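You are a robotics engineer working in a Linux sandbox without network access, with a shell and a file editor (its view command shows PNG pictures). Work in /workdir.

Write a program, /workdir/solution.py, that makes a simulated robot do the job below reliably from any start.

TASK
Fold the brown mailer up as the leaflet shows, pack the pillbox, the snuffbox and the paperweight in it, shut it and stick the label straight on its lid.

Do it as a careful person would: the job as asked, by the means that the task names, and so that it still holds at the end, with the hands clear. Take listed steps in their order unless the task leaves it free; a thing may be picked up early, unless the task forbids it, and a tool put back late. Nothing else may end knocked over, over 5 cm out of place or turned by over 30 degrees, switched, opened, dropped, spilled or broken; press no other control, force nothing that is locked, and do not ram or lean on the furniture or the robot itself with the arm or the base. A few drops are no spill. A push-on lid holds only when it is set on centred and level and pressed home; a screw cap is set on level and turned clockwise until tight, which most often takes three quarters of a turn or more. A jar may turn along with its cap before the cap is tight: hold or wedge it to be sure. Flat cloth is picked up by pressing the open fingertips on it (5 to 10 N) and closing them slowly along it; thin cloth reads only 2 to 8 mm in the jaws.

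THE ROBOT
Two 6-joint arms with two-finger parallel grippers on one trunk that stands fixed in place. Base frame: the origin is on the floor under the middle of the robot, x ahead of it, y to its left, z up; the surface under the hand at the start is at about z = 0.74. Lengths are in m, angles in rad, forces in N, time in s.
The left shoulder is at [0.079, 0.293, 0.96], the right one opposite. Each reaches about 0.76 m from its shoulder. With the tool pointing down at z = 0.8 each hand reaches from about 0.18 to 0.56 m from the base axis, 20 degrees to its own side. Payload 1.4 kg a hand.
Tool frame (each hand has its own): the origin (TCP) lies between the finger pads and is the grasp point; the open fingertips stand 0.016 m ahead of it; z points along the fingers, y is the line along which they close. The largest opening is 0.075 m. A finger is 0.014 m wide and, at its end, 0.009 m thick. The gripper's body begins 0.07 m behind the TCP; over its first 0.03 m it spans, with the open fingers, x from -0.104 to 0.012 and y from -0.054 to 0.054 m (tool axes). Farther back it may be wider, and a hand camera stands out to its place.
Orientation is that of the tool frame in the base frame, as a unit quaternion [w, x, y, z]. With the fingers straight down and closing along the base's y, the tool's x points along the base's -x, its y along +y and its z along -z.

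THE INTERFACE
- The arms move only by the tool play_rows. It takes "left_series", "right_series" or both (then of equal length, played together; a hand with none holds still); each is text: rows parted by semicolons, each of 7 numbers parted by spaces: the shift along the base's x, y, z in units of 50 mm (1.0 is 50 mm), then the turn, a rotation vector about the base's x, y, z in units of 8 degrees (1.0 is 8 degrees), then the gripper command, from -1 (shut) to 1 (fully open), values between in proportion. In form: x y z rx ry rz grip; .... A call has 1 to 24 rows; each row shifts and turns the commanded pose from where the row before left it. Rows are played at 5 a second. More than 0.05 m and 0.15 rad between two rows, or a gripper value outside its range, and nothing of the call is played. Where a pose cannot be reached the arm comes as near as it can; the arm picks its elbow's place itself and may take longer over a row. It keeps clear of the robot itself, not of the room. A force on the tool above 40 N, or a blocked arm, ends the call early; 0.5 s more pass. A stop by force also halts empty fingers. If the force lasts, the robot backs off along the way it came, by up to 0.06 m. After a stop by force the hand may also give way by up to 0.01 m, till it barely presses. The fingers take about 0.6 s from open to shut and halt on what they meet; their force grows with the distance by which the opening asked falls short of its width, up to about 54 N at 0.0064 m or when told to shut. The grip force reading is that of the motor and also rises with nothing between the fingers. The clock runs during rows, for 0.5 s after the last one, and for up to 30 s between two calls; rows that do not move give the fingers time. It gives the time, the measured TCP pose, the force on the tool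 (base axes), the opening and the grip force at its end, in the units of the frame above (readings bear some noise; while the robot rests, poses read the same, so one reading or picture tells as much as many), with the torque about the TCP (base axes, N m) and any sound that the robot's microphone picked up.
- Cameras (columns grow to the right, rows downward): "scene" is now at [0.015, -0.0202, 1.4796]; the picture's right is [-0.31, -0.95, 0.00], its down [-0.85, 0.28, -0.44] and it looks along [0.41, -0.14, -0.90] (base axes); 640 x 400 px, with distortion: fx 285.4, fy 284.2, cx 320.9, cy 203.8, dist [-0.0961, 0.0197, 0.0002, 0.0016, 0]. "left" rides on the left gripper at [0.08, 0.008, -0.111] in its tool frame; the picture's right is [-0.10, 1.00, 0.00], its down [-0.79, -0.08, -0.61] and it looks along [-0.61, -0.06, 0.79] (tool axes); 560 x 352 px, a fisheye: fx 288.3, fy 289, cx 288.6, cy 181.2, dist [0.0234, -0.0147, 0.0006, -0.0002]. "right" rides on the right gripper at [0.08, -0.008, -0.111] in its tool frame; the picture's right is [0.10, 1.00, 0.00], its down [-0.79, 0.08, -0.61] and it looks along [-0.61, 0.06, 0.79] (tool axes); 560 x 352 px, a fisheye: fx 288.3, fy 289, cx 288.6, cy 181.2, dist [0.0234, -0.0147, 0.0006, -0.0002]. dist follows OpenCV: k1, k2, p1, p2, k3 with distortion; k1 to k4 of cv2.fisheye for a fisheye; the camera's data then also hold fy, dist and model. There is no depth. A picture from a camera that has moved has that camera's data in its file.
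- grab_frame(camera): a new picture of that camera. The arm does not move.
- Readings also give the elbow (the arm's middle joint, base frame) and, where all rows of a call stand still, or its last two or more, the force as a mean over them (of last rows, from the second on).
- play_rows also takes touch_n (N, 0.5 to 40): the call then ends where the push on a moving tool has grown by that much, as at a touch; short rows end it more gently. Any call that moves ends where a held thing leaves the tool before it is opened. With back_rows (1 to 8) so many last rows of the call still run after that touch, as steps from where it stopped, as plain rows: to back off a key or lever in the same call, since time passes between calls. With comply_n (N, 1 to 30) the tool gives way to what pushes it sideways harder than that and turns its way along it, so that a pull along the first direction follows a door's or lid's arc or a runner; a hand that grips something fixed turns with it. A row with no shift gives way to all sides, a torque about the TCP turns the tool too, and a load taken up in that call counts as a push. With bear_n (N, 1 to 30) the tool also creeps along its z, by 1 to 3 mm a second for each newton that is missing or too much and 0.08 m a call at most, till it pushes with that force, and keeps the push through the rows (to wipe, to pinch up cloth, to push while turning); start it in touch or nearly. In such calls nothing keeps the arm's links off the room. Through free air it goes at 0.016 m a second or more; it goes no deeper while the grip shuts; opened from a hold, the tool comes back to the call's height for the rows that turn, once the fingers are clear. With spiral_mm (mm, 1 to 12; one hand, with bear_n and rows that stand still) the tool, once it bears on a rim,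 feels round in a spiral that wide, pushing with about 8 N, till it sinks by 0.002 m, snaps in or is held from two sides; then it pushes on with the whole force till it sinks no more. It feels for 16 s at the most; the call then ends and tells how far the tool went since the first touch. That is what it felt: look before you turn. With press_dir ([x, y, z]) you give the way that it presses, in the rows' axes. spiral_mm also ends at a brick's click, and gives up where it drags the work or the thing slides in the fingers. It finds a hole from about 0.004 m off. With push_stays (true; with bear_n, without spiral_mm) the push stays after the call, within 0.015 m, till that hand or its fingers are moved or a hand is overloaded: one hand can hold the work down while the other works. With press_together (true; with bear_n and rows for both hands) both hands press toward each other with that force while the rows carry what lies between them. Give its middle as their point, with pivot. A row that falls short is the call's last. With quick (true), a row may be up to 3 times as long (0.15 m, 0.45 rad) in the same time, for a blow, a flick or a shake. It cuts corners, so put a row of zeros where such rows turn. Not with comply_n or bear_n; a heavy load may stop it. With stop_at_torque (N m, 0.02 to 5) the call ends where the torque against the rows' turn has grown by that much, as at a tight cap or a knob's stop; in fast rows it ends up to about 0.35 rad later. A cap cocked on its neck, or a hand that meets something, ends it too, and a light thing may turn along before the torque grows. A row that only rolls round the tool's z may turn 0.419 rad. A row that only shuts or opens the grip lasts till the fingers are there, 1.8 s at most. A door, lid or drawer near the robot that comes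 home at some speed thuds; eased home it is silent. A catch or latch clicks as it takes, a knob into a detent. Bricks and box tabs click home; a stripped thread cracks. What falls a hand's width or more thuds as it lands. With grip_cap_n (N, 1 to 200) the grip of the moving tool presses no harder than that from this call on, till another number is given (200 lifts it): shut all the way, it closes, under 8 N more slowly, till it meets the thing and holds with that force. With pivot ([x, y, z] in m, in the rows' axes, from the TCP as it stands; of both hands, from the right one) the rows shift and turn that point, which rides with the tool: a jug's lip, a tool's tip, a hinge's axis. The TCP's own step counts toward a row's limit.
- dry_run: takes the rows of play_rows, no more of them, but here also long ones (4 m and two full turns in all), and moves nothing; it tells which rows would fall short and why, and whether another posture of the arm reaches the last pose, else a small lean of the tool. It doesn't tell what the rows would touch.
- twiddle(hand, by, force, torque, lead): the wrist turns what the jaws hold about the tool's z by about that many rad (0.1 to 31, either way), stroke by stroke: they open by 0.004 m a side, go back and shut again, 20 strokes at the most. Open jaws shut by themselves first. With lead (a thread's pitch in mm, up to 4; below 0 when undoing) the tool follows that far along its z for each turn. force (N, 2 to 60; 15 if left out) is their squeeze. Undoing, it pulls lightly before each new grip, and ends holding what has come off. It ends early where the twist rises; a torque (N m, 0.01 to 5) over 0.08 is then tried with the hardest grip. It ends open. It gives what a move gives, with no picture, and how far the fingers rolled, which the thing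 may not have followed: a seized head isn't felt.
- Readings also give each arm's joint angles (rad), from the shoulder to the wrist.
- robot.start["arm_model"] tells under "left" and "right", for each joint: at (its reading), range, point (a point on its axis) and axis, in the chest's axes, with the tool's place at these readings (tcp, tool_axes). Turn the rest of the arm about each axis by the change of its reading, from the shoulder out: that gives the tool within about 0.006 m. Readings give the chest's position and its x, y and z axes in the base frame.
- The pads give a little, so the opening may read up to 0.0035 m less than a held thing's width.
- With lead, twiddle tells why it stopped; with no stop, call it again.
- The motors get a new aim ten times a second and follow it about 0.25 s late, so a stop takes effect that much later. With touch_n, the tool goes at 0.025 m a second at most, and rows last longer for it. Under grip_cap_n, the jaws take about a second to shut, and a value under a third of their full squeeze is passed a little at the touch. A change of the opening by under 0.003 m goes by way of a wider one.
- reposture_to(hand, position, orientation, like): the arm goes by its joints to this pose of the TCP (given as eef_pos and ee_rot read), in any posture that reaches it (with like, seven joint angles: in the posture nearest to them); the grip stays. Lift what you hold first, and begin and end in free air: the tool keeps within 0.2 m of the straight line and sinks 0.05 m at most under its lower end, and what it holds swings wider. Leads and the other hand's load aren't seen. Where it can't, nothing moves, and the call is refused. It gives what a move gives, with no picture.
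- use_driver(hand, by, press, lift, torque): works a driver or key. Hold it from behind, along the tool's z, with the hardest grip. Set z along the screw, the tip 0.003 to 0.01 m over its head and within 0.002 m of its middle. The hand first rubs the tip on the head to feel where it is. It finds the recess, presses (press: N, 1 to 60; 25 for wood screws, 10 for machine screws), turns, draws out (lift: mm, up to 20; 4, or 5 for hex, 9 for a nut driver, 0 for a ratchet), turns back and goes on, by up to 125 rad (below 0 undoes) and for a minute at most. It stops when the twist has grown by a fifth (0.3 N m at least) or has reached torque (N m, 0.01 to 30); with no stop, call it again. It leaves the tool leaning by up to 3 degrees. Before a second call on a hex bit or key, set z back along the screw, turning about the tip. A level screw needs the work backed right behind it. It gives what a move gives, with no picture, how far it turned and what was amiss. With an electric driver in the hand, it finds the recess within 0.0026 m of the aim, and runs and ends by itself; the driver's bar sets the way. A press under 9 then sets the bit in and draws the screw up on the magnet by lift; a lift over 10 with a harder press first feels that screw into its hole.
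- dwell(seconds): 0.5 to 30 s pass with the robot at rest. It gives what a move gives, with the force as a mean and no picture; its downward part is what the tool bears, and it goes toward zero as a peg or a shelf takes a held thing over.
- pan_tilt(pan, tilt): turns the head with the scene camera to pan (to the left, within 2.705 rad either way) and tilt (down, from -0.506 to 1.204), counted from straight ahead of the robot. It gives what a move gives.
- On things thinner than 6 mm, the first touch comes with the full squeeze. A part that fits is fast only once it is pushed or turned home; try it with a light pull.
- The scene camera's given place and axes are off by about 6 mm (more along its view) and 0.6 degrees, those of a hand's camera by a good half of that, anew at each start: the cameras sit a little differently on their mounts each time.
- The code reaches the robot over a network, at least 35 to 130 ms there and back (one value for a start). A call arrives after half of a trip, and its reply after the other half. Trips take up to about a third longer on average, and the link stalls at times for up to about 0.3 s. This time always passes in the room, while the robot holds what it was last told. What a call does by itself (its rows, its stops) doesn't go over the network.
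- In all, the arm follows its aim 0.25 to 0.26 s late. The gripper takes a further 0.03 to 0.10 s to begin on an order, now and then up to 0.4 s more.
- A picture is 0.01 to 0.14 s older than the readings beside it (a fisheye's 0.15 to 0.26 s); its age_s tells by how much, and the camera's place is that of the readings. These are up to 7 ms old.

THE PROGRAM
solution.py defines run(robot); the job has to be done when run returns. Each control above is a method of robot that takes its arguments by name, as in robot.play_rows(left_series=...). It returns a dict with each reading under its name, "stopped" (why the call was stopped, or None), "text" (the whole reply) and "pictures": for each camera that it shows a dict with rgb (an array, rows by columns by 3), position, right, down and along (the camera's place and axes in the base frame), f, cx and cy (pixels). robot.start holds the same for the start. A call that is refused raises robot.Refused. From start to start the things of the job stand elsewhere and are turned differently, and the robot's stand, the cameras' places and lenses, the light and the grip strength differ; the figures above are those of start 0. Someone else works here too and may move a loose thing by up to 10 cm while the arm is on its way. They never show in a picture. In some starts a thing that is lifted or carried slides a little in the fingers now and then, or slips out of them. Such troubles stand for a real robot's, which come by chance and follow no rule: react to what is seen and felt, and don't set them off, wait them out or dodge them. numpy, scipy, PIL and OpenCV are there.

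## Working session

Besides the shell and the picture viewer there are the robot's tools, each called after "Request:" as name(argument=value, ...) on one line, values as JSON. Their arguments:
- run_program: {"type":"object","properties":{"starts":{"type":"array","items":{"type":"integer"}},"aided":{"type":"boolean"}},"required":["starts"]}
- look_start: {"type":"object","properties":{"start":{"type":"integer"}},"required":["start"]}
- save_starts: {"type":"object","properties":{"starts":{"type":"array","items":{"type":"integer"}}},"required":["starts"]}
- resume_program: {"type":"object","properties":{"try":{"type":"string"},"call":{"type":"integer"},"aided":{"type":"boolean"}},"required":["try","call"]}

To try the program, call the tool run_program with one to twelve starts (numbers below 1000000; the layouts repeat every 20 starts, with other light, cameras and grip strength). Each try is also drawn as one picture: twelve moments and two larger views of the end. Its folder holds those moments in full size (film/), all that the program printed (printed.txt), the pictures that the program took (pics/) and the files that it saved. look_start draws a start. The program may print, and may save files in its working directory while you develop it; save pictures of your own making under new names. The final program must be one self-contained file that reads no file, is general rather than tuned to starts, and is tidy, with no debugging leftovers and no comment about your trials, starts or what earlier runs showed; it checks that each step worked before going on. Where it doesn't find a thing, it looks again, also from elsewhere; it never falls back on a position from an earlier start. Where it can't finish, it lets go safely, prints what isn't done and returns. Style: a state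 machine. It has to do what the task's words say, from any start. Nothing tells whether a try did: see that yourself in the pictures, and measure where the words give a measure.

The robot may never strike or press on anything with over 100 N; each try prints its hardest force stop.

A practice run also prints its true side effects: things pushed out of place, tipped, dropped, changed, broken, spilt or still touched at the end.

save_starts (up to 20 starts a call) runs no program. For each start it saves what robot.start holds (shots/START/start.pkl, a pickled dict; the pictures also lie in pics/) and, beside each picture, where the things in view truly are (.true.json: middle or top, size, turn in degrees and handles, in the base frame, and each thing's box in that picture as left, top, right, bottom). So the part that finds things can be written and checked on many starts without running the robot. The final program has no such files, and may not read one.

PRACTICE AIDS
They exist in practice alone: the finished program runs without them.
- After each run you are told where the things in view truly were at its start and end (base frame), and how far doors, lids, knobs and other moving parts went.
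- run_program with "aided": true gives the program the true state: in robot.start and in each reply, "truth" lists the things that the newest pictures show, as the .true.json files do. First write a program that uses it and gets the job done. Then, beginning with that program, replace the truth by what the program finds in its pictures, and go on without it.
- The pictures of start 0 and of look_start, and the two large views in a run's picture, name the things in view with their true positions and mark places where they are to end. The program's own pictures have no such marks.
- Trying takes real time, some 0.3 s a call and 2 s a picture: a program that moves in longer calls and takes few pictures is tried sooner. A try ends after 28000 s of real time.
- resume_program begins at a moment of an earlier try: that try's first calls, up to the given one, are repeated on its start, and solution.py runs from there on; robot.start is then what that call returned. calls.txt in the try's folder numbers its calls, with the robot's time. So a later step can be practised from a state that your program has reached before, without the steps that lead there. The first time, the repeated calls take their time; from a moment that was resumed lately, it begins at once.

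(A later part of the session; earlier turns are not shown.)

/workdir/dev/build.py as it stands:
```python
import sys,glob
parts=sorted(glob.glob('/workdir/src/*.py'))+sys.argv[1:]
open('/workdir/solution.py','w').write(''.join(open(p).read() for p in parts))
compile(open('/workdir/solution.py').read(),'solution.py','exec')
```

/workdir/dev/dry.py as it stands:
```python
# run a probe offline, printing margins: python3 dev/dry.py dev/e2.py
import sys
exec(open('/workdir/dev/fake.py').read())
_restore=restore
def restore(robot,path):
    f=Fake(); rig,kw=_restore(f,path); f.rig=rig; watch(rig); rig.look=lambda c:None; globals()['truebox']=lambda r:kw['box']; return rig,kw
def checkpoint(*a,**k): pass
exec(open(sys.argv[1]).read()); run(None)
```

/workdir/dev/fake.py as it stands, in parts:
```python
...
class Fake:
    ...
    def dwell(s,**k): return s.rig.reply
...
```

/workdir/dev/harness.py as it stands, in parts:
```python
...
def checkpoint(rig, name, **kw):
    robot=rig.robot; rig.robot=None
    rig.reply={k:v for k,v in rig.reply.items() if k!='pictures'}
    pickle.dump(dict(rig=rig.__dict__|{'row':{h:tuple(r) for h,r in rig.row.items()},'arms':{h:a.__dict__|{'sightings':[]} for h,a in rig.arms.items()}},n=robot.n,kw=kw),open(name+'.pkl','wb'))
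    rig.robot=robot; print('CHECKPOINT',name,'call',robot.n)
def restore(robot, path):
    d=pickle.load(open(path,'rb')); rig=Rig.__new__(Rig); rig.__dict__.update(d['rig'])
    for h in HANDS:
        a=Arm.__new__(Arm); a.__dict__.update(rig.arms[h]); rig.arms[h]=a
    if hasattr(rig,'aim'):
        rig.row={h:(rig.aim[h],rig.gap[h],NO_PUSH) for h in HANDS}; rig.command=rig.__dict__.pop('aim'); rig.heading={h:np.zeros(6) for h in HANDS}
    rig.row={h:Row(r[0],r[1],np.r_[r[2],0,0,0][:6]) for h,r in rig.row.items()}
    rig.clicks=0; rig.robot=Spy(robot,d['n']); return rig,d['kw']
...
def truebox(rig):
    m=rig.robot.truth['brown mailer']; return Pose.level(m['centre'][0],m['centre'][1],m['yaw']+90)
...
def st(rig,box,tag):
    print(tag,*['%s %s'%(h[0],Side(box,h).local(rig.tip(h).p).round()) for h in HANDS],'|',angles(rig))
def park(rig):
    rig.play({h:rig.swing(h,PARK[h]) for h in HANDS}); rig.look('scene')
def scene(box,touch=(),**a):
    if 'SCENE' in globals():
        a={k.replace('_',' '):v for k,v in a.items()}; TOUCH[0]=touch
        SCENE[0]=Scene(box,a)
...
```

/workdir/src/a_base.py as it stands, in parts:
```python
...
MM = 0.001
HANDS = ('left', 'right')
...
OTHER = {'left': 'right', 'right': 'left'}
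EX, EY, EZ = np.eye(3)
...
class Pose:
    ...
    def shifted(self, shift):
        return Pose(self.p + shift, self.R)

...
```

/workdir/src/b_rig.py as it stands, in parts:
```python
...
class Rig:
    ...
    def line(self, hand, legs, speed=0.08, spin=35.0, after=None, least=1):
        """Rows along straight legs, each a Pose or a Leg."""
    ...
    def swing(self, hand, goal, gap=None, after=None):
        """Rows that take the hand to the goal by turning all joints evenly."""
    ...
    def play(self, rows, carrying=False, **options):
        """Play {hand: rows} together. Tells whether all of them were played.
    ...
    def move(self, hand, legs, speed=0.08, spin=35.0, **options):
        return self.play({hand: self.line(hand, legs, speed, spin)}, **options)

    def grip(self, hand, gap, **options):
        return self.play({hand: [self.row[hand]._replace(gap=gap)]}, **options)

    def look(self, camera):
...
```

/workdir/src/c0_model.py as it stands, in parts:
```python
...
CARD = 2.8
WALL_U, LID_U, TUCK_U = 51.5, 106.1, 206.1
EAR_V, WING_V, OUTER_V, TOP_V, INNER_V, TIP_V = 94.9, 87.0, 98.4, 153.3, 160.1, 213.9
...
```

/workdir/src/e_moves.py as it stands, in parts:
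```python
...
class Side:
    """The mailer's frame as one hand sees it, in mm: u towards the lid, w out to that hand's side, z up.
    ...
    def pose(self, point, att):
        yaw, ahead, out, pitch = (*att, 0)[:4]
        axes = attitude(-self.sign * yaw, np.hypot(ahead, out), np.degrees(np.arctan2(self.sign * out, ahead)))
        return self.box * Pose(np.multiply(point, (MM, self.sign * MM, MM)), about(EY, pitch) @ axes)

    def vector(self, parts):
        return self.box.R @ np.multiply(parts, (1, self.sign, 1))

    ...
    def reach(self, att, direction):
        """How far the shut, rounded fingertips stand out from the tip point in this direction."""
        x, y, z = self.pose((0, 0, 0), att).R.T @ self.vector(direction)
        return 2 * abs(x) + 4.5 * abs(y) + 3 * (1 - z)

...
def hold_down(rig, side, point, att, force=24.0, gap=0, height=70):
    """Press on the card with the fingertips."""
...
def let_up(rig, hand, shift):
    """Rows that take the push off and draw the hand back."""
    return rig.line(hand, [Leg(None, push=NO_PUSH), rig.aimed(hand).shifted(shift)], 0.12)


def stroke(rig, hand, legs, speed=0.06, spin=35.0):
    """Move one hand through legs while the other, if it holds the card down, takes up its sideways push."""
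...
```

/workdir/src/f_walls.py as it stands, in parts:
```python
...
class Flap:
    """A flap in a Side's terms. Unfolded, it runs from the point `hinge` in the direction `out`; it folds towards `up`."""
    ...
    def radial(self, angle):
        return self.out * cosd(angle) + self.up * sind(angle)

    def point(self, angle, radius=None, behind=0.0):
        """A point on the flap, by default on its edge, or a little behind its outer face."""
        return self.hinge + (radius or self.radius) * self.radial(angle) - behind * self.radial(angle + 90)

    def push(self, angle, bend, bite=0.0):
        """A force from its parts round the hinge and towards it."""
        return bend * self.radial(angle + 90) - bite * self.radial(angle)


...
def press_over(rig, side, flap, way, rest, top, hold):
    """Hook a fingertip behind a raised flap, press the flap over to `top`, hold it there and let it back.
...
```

```bash
cd /workdir; cat > src/h_lid.py <<'E'


# ------------------------------------------------------------------ the lid

LID_HEIGHT, LID_LENGTH = LID_U - WALL_U + CARD / 2, TUCK_U - LID_U
WING_WAY = {0: (37, 11, 112, 0.06, 0.3, -10, -10, 45, 0),
            45: (35, 8, 112, 0.06, 0.3, -10, -25, 42, 0),
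            90: (34, 7, 112, 0.06, 0.2, -10, -35, 35, 0),
            130: (34, 7, 112, 0.06, 0.2, -10, -42, 20, 0),
            185: (34, 7, 112, 0.07, 0.1, -10, -45, 8, 0)}
SHUT = [(0, 40, 0, 5), (4, 55, 3, 8), (12, 72, 6, 14), (25, 90, 7.5, 24), (42, 104, 7.5, 36), (54, 113, 7.5, 44), (62, 115, 7.5, 48),
        (68, 113, 7.5, 50), (74, 108, 7, 50)]


def hold_wall(rig, box, hand):
    """Hold the box down by the top of a side wall, near the front."""
    return hold_down(rig, Side(box, hand), (-36, 96, 58), (30, -8, 38), 15, 0, 45)


def fold_wing(rig, side, back):
    wall = Flap((WALL_U, WING_V, CARD / 2), EX, 55)
    press_over(rig, side, Flap(wall.hinge, EY, 46, wall.radial(back + 90), wall.radial(back)), WING_WAY, 0, 178, 5)


def fold_tuck(rig, side, back):
    """Pinch the tuck down to its hinge and bend it forwards."""
    hinge = Flap((WALL_U, 30, CARD / 2), EX, TUCK_U - WALL_U).point(back)
    tuck, first = Flap(hinge, EZ, 4, -EX), back - 90

    def leg(angle, gap, radius=4, give=0.0):
        return side.leg(tuck.point(angle, radius) + give * EX, (90, 0, 22 - angle / 4.2, -angle), gap=gap)

    start = leg(first + 8, 44, 66)
    rows = rig.swing(side.hand, start.pose.shifted(side.vector((-20, 40, 10)) * MM), start.gap)
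    rig.play({side.hand: rows + rig.line(side.hand, [start, leg(first + 8, 44)], after=rows[-1])})
    rig.move(side.hand, [leg(first + 4, 0)], 0.02); rig.grip(side.hand, 0); st(rig,side.box,'pinched')
    rig.move(side.hand, [leg(angle, 0, give=angle / 8) for angle in (20, 40, 60, 80)], spin=30); st(rig,side.box,'bent')
    rig.robot.dwell(seconds=4)
    rig.move(side.hand, [leg(60, 0, give=3), leg(45, 0)], spin=30)
    rig.grip(side.hand, 0.03)
    rig.move(side.hand, [leg(45, 30, 70)]); st(rig,side.box,'off')


def tuck_flap(lid):
    """The tuck, with the lid at this angle from the upright."""
    flap = Flap((WALL_U + 2, 0, LID_HEIGHT), EZ, LID_LENGTH, -EX)
    return Flap(flap.point(lid), flap.radial(lid), 50, flap.radial(lid + 90))


def shut_leg(side, lid, tuck, force, lean, clear=0.0):
    flap, att = tuck_flap(lid), (0, -lean, 12)
    behind = CARD / 2 + side.reach(att, flap.radial(tuck + 90)) + clear
    return side.leg(flap.point(tuck, 26, behind), att, flap.push(tuck, force, -0.15 * force * (tuck > 95)))


def shut_lid(rig, side):
    """Steer the tuck in behind the front wall with a fingertip, then press the lid home."""
    first = shut_leg(side, *SHUT[0], 22).pose
    rows = rig.swing(side.hand, first.shifted(side.vector((-15, 10, 15)) * MM), 0)
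    rig.play({side.hand: rows + rig.line(side.hand, [first], after=rows[-1])})
    for key in SHUT:
        scene(side.box,('tuck',),**{**STATE,'lid':key[0],'tuck':key[1]})
        stroke(rig, side.hand, [shut_leg(side, *key)]); st(rig,side.box,key[:2])
    away = shut_leg(side, *SHUT[-1][:2], 0, 45, 16)
    stroke(rig, side.hand, [away], 0.05); st(rig,side.box,'released')
    att = (0, -25, 12)
    rig.move(side.hand, [side.pose((-65, 0, 115), att), side.pose((-32, 0, 112), att)], 0.12); st(rig,side.box,'above')
    stroke(rig, side.hand, [side.leg((-34, 0, 75), att, -2 * EZ), side.leg((-36, 0, 57), att, -4 * EZ), side.leg((-36, 0, 56), att, -10 * EZ)], 0.04); st(rig,side.box,'pressed')
    rig.robot.dwell(seconds=5)
    rig.play({side.hand: let_up(rig, side.hand, 0.06 * EZ)}); st(rig,side.box,'let up')
E
cat > dev/e2.py <<'E'
STATE={'back':88,'front':86}
def run(robot):
    rig,kw=restore(robot,'/workdir/runs/069_start16/p10left.pkl'); box=kw['box']; state=STATE
    for h in HANDS: state.update({h+' back ear':90,h+' front ear':90,h+' outer':90,h+' top':90,h+' inner':90})
    for hand in ('left','right'):
        o=OTHER[hand]; scene(box,(o+' top',o+' outer',o+' inner',o+' front ear',hand+' wing'),**state); side=Side(box,hand)
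        hold_wall(rig,box,o); st(rig,box,'held')
        fold_wing(rig,side,87); st(rig,box,'wing')
        state[hand+' wing']=98
        if hand=='left':
            rig.play({o:let_up(rig,o,Side(box,o).vector((-10,40,50))*MM)}); park(rig)
    scene(box,('left top','left outer','left inner','tuck'),**state)
    fold_tuck(rig,side,87); state['tuck']=48; scene(box,('left top','left outer','left inner','tuck'),**state)
    checkpoint(rig,'p12',box=box)
    shut_lid(rig,side)
    rig.play({o:let_up(rig,o,Side(box,o).vector((-10,40,50))*MM)}); park(rig); rig.robot.dwell(seconds=10); rig.look('scene'); st(rig,box,'end')
    checkpoint(rig,'p13',box=truebox(rig))
E
python3 dev/dry.py dev/e2.py 2>&1| grep -E 'real|other|card|block|table|lim|Err|Fail' | uniq | head -50; python3 dev/build.py dev/harness.py dev/e2.py
```

```text
hold_down<hold_wall r.card 7(tip/front@16/20)
stroke<press_ove l.card 0(tip/lid@19/20) r.card 7(tip/front@0/20)
stroke<press_ove l.card 6(tip/lid@0/10) r.card 7(tip/front@0/10)
run<<module>     r.card 7(tip/front@0/7)
park<run         l.lim 10(j4@10/11) r.lim 9(j4@10/11)
hold_down<hold_wall l.card 7(tip/front@16/21)
stroke<press_ove r.card 0(tip/lid@19/20) l.card 7(tip/front@0/20)
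stroke<press_ove r.card 6(tip/lid@0/10) l.card 7(tip/front@0/10)
move<fold_tuck   r.card 0(tip/lid@0/1)
grip<fold_tuck   r.card 0(tip/lid@0/1)
move<fold_tuck   r.card -4(tip/lid@14/16) other -1(body@15/16) real 14(body@15/16)
move<fold_tuck   r.card -4(tip/lid@2/7) other 3(body@0/7) real 16(body@0/7)
grip<fold_tuck   r.card 3(finger/tuck@0/1)
move<fold_tuck   r.card 10(finger/tuck@0/5)
Failure: the right hand cannot reach [ 0.5 -0.   0.9]
```

```bash
cd /workdir; sed -i 's/Flap((WALL_U, 30, CARD/Flap((WALL_U, 55, CARD/; s/(0, 40, 0, 5), (4, 55, 3, 8), (12, 72, 6, 14), (25, 90, 7.5, 24)/(0, 44, 0, 18), (4, 57, 3, 18), (12, 72, 6, 20), (25, 90, 7.5, 26)/; s/tuck_flap(lid), (0, -lean, 12)/tuck_flap(lid), (0, -lean, 20)/' src/h_lid.py; python3 dev/dry.py dev/e2.py 2>&1| grep -E 'real|other|card|block|table|lim|Err|Fail' | uniq | tail -n +9| head -50; python3 dev/build.py dev/harness.py dev/e2.py
```

```text
move<fold_tuck   r.card 0(tip/lid@0/1)
grip<fold_tuck   r.card 0(tip/lid@0/1)
move<fold_tuck   r.card -4(tip/lid@14/16) other 17(body@15/16)
move<fold_tuck   r.card -4(tip/lid@2/7) other 20(body@0/7)
grip<fold_tuck   r.card 2(finger/tuck@0/1)
move<fold_tuck   r.card 10(finger/tuck@0/5)
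stroke<shut_lid  r.card 5(finger/tuck@1/2) l.card -1(tip/left top@0/2)
stroke<shut_lid  r.card 9(finger/tuck@1/2) l.card -1(tip/left top@0/2)
stroke<shut_lid  l.card -1(tip/left top@0/2)
stroke<shut_lid  r.card 6(tip/lid@0/3) l.card -1(tip/left top@0/3)
stroke<shut_lid  r.card 0(tip/lid@0/3) l.card -1(tip/left top@0/3)
stroke<shut_lid  r.card 2(tip/lid@0/2) l.card -1(tip/left top@0/2)
stroke<shut_lid  r.card 1(tip/lid@0/2) l.card -1(tip/left top@0/2)
stroke<shut_lid  r.card 4(finger/lid@0/1) l.card -1(tip/left top@0/1)
stroke<shut_lid  r.card -2(tip/front@0/1) l.card -1(tip/left top@0/1)
stroke<shut_lid  r.block 1(cam@1/2) r.card -3(tip/front@0/2) l.card -1(tip/left top@0/2)
move<shut_lid    r.block 5(cam@0/6) r.card 10(tip/front@0/6)
stroke<shut_lid  r.card -6(finger/lid@8/10) l.card -1(tip/left top@0/10)
shut_lid<run     r.card -6(finger/lid@0/6)
run<<module>     l.card -1(tip/left top@0/7)
park<run         l.lim 10(j4@10/16) r.lim 9(j4@15/16)
```

```bash
cd /workdir; sed -i 's/tuck_flap(lid), (0, -lean, 20)/tuck_flap(lid), (25, -lean, 20)/; s/away = shut_leg(side, \*SHUT\[-1\]\[:2\], 0, 45, 16)/away = shut_leg(side, *SHUT[-1][:2], 0, 45, 14).pose.shifted(0.007 * EZ); away = Leg(away, None, NO_PUSH)/' src/h_lid.py; python3 dev/dry.py dev/e2.py 2>&1| grep -E 'real|other|card|block|table|lim|Err|Fail' | uniq | tail -n +15| head -50; python3 dev/build.py dev/harness.py dev/e2.py
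```

```text
stroke<shut_lid  r.card 5(finger/tuck@1/2) l.card -1(tip/left top@0/2)
stroke<shut_lid  r.card 8(finger/tuck@1/2) l.card -1(tip/left top@0/2)
stroke<shut_lid  l.card -1(tip/left top@0/2)
stroke<shut_lid  r.card 5(tip/lid@0/3) l.card -1(tip/left top@0/3)
stroke<shut_lid  r.card 0(tip/lid@0/3) l.card -1(tip/left top@0/3)
stroke<shut_lid  r.card 1(tip/lid@0/2) l.card -1(tip/left top@0/2)
stroke<shut_lid  r.card 4(tip/lid@0/1) l.card -1(tip/left top@0/1)
stroke<shut_lid  r.card -2(tip/front@0/1) l.card -1(tip/left top@0/1)
stroke<shut_lid  r.block 4(cam@1/2) r.card -1(tip/front@0/2) l.card -1(tip/left top@0/2)
move<shut_lid    r.block 4(cam@0/7) r.card 10(tip/lid@0/7)
stroke<shut_lid  r.card -6(finger/lid@8/10) l.card -1(tip/left top@0/10)
shut_lid<run     r.card -6(finger/lid@0/6)
run<<module>     l.card -1(tip/left top@0/7)
park<run         l.lim 10(j4@10/16) r.lim 9(j4@15/16)
```

Request:
resume_program(try="069_start16", call=241, aided=true)

```text
start 16: the program ran to its end; ended at 674 s after 41 calls; force stops 0; side effects: none; picture: runs/070_start16/film.png
truly, at the start (base frame, m): brown mailer middle [0.369, -0.034, 0.741], turned -101.0 degrees; pillbox middle [0.295, 0.306, 0.751], turned -124.0 degrees; brown mailer inside top [0.373, -0.035, 0.743], turned -101.0 degrees; snuffbox middle [0.502, 0.289, 0.751], turned -43.0 degrees; paperweight middle [0.364, 0.264, 0.751], turned -109.0 degrees; label middle [0.346, -0.382, 0.815], turned -68.0 degrees; label feeder middle [0.388, -0.365, 0.777], turned -68.0 degrees; brown mailer left front ear middle [0.316, 0.096, 0.741], turned to -0.0 degrees (shut 90.0, open 0.0); brown mailer left inner wall middle [0.406, 0.149, 0.741], turned to -0.0 degrees (shut 90.0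, open 0.0); brown mailer left wall top middle [0.4, 0.12, 0.741], turned to -0.0 degrees (shut 90.0, open 0.0); brown mailer left outer wall middle [0.394, 0.09, 0.741], turned to -0.0 degrees (shut 90.0, open 0.0); brown mailer front wall middle [0.292, -0.018, 0.741], turned to 0.0 degrees (shut 90.0, open 0.0); brown mailer left back ear middle [0.469, 0.066, 0.741], turned to 0.0 degrees (shut 90.0, open 0.0); brown mailer right inner wall middle [0.333, -0.217, 0.741], turned to 0.0 degrees (shut 90.0, open 0.0); brown mailer back wall middle [0.447, -0.049, 0.741], turned to -0.0 degrees (shut 90.0, open 0.0); brown mailer right wall top middle [0.339, -0.188, 0.741], turned to -0.0 degrees (shut 90.0, open 0.0)
truly, at the end (base frame, m): brown mailer middle [0.318, -0.067, 0.741], turned -78.0 degrees; pillbox middle [0.295, 0.306, 0.751], turned -124.0 degrees; brown mailer inside top [0.322, -0.066, 0.743], turned -78.0 degrees; snuffbox middle [0.502, 0.289, 0.751], turned -43.0 degrees; paperweight middle [0.364, 0.264, 0.751], turned -109.0 degrees; label middle [0.345, -0.383, 0.815], turned -68.0 degrees; label feeder middle [0.387, -0.365, 0.777], turned -68.0 degrees; brown mailer right lid wing middle [0.381, -0.162, 0.846], turned to 1.3 degrees (shut 90.0, open 0.0); brown mailer right wall top middle [0.339, -0.16, 0.797], turned to 84.4 degrees (shut 90.0, open 0.0); brown mailer tuck flap middle [0.345, -0.061, 0.918], turned to 1.4 degrees (shut 90.0, open 0.0); brown mailer right front ear middle [0.308, -0.166, 0.769], turned to 89.4 degrees (shut 90.0, open 0.0); brown mailer right outer wall middle [0.339, -0.163, 0.769], turned to 89.5 degrees (shut 90.0, open 0.0); brown mailer right inner wall middle [0.338, -0.156, 0.77], turned to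 94.8 degrees (shut 90.0, open 0.0); brown mailer right back ear middle [0.366, -0.153, 0.767], turned to 89.4 degrees (shut 90.0, open 0.0); brown mailer lid middle [0.358, -0.058, 0.846], turned to 9.1 degrees (shut 90.0, open 0.0); brown mailer front wall middle [0.266, -0.078, 0.769], turned to 86.0 degrees (shut 90.0, open 0.0)
truly, parts that move: brown mailer left front ear turns from 90 (shut) to 0 (open) degrees: -0 at the start, -0 to 93.1 on the way, 89.4 at the end; brown mailer left inner wall turns from 90 (shut) to 0 (open) degrees: -0 at the start, -1.3 to 110.5 on the way, 93.9 at the end; brown mailer left wall top turns from 90 (shut) to 0 (open) degrees: -0 at the start, -0 to 98.2 on the way, 85.3 at the end; brown mailer left outer wall turns from 90 (shut) to 0 (open) degrees: -0 at the start, -0 to 90.5 on the way, 89.5 at the end; brown mailer front wall turns from 90 (shut) to 0 (open) degrees: 0 at the start, 0 to 86.5 on the way, 86 at the end; brown mailer left back ear turns from 90 (shut) to 0 (open) degrees: 0 at the start, 0 to 90 on the way, 89.4 at the end; brown mailer right inner wall turns from 90 (shut) to 0 (open) degrees: 0 at the start, 0 to 109.3 on the way, 94.8 at the end; brown mailer back wall turns from 90 (shut) to 0 (open) degrees: -0 at the start, -0 to 91.4 on the way, 91.4 at the end
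 24.] r [ 64. 102. 204.] | LBe=89 LFe=89 Li=93 Lo=89 Lt=85 lid=2 Rlidw=1 Rt=84 | box [379 -46 741] 11 t0
pinched l [-71. 131.  24.] r [126.   5. 213.] | F=86 LBe=89 LFe=89 Li=93 Lo=89 Lt=85 lid=2 Rlidw=1 | box [379 -46 741] 11 t0
bent l [-71. 131.  24.] r [132.  13. 266.] | B=87 F=86 LBe=89 LFe=89 Li=93 Lo=89 Lt=85 lid=2 | box [380 -46 748] 11 t8
off l [-71. 131.  24.] r [ 74.   5. 257.] | B=87 F=86 LBe=89 LFe=89 Li=93 Lo=89 Lt=85 lid=2 | box [379 -45 741] 11 t0
CHECKPOINT p12 call 262
   [call 263] None ["right hand out of reach, approached as far as the arm can: row 14 (row 14: the arm can't take that pose from this posture; short by 0.007 m and 0.0 rad)"]
(0, 44) l [-71. 131.  24.] r [100. -42. 230.] | B=87 F=86 LBe=89 LFe=89 Li=93 Lo=89 Lt=85 lid=2 | box [379 -45 741] 11 t0
(4, 57) l [-68. 132.  24.] r [ 71. -33. 209.] | B=87 F=86 LBe=89 LFe=89 Li=93 Lo=89 Lt=85 lid=2 | box [379 -45 741] 11 t0
(12, 72) l [-68. 131.  24.] r [ 48. -26. 185.] | B=87 LBe=89 LFe=89 Li=93 Lo=89 Lt=85 lid=2 Rlidw=1 | box [379 -45 741] 11 t0
(25, 90) l [-75. 132.  23.] r [ 50. -26. 177.] | B=87 LBe=89 LFe=89 Li=93 Lo=89 Lt=85 lid=4 Rlidw=1 | box [379 -45 741] 11 t0
(42, 104) l [-81. 132.  23.] r [ 49. -33. 177.] | B=87 LBe=89 LFe=89 Li=93 Lo=89 Lt=85 lid=8 Rlidw=1 tuck=1 | box [379 -45 741] 12 t0
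(54, 113) l [-84. 132.  22.] r [ 54. -39. 183.] | B=88 LBe=89 LFe=89 Li=93 Lo=89 Lt=85 lid=9 Rlidw=1 tuck=2 | box [378 -46 741] 12 t0
(62, 115) l [-85. 132.  22.] r [ 55. -43. 190.] | B=88 LBe=89 LFe=89 Li=93 Lo=89 Lt=85 lid=8 Rlidw=1 tuck=2 | box [378 -45 744] 12 t1
(68, 113) l [-85. 132.  22.] r [ 56. -47. 195.] | B=88 F=86 LBe=89 LFe=89 Li=93 Lo=89 Lt=85 lid=8 tuck=2 | box [378 -45 745] 11 t2
(74, 108) l [-85. 132.  22.] r [ 54. -51. 197.] | B=88 F=86 LBe=89 LFe=89 Li=93 Lo=89 Lt=85 lid=8 tuck=2 | box [378 -45 747] 11 t4
released l [-74. 131.  23.] r [ 11. -54. 163.] | B=91 F=86 LBe=89 LFe=89 Li=93 Lo=89 Lt=85 lid=22 tuck=5 | box [375 -40 741] 11 t0
above l [-73. 131.  23.] r [ 27. -39. 166.] | B=91 LBe=89 LFe=89 Li=93 Lo=89 Lt=85 lid=9 Rlidw=1 tuck=1 | box [369 -41 741] 14 t0
pressed l [-73. 131.  23.] r [-6. -7. 76.] | B=91 F=86 LBe=89 LFe=89 Li=93 Lo=89 Lt=85 lid=9 tuck=1 | box [318 -67 741] 12 t0
let up l [-73. 131.  24.] r [ 22. -41. 167.] | B=91 LBe=89 LFe=89 Li=93 Lo=89 Lt=85 lid=9 Rlidw=1 tuck=1 | box [318 -67 741] 12 t0
end l [-177.  405.  237.] r [-91. 362. 284.] | F=86 lid=9 RBe=89 RFe=89 Ri=94 Rlidw=1 Ro=89 Rt=84 tuck=1 | box [318 -67 741] 12 t0
CHECKPOINT p13 call 282
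```

```bash
cd /workdir; head -14 runs/070_start16/printed.txt | cut -c1-330
```

```text
held l [-176.  407.  237.] r [-1. 79. 71.] | B=87 F=86 RBe=89 RFe=89 Ri=94 Rlidw=1 Ro=89 Rt=84 | box [416  10 741] 1 t0
  top [ 66.3  66.8 131.8] [ 49.2  53.3 113.7] B=87 F=86 Llidw=1 lid=2 RBe=89 RFe=89 Ri=94 Ro=89 Rt=84 | box [405 -48 745] 11 t4
wing l [  2. 154. 161.] r [-4. 80. 69.] | B=87 F=86 Llidw=1 lid=2 RBe=89 RFe=89 Ri=94 Rlidw=1 Ro=89 Rt=84 | box [403 -49 741] 16 t0
held l [-67. 130.  26.] r [-84. 359. 281.] | B=87 F=86 LBe=89 LFe=89 Li=93 Llidw=1 Lo=89 Lt=85 lid=1 | box [406 -50 741] 18 t0
  top [123.3  13.6 172. ] [ 49.2  53.3 113.7] B=87 LBe=89 LFe=89 Li=93 Lo=89 Lt=85 lid=3 Rlidw=1 | box [384 -35 741] 17 t0
wing l [-71. 131.  24.] r [ 64. 102. 204.] | LBe=89 LFe=89 Li=93 Lo=89 Lt=85 lid=2 Rlidw=1 Rt=84 | box [379 -46 741] 11 t0
pinched l [-71. 131.  24.] r [126.   5. 213.] | F=86 LBe=89 LFe=89 Li=93 Lo=89 Lt=85 lid=2 Rlidw=1 | box [379 -46 741] 11 t0
bent l [-71. 131.  24.] r [132.  13. 266.] | B=87 F=86 LBe=89 LFe=89 Li=93 Lo=89 Lt=85 lid=2 | box [380 -46 748] 11 t8
off l [-71. 131.  24.] r [ 74.   5. 257.] | B=87 F=86 LBe=89 LFe=89 Li=93 Lo=89 Lt=85 lid=2 | box [379 -45 741] 11 t0
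CHECKPOINT p12 call 262
   [call 263] None ["right hand out of reach, approached as far as the arm can: row 14 (row 14: the arm can't take that pose from this posture; short by 0.007 m and 0.0 rad)"]
(0, 44) l [-71. 131.  24.] r [100. -42. 230.] | B=87 F=86 LBe=89 LFe=89 Li=93 Lo=89 Lt=85 lid=2 | box [379 -45 741] 11 t0
(4, 57) l [-68. 132.  24.] r [ 71. -33. 209.] | B=87 F=86 LBe=89 LFe=89 Li=93 Lo=89 Lt=85 lid=2 | box [379 -45 741] 11 t0
(12, 72) l [-68. 131.  24.] r [ 48. -26. 185.] | B=87 LBe=89 LFe=89 Li=93 Lo=89 Lt=85 lid=2 Rlidw=1 | box [379 -45 741] 11 t0
```

```bash
cd /workdir; wc -l src/*.py dev/*.py
```

```text
   292 src/a_base.py
   169 src/b_rig.py
    50 src/c0_model.py
    89 src/c_blank.py
    34 src/d_calib.py
    93 src/e_moves.py
   119 src/f_walls.py
   140 src/g_sides.py
    70 src/h_lid.py
     4 dev/build.py
    25 dev/camx.py
     8 dev/dry.py
    13 dev/e0.py
    31 dev/e1.py
    17 dev/e2.py
    14 dev/e3.py
    57 dev/fake.py
    23 dev/fing.py
    11 dev/fing2.py
    43 dev/fing3.py
    79 dev/fit0.py
    30 dev/fit1.py
    45 dev/fit2.py
    55 dev/fit3.py
    25 dev/fit4.py
    41 dev/fit5.py
    41 dev/fit6.py
    19 dev/g1.py
     8 dev/g2.py
    13 dev/g3.py
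    21 dev/g4.py
    15 dev/g5.py
    14 dev/g6.py
    16 dev/g7.py
    17 dev/g8.py
    91 dev/geo.py
    81 dev/harness.py
    31 dev/kin0.py
     9 dev/off.py
    37 dev/opt.py
    15 dev/reach.py
    11 dev/t1.py
     7 dev/t2.py
    23 dev/top.py
    16 dev/truthgeo.py
  2062 total
```

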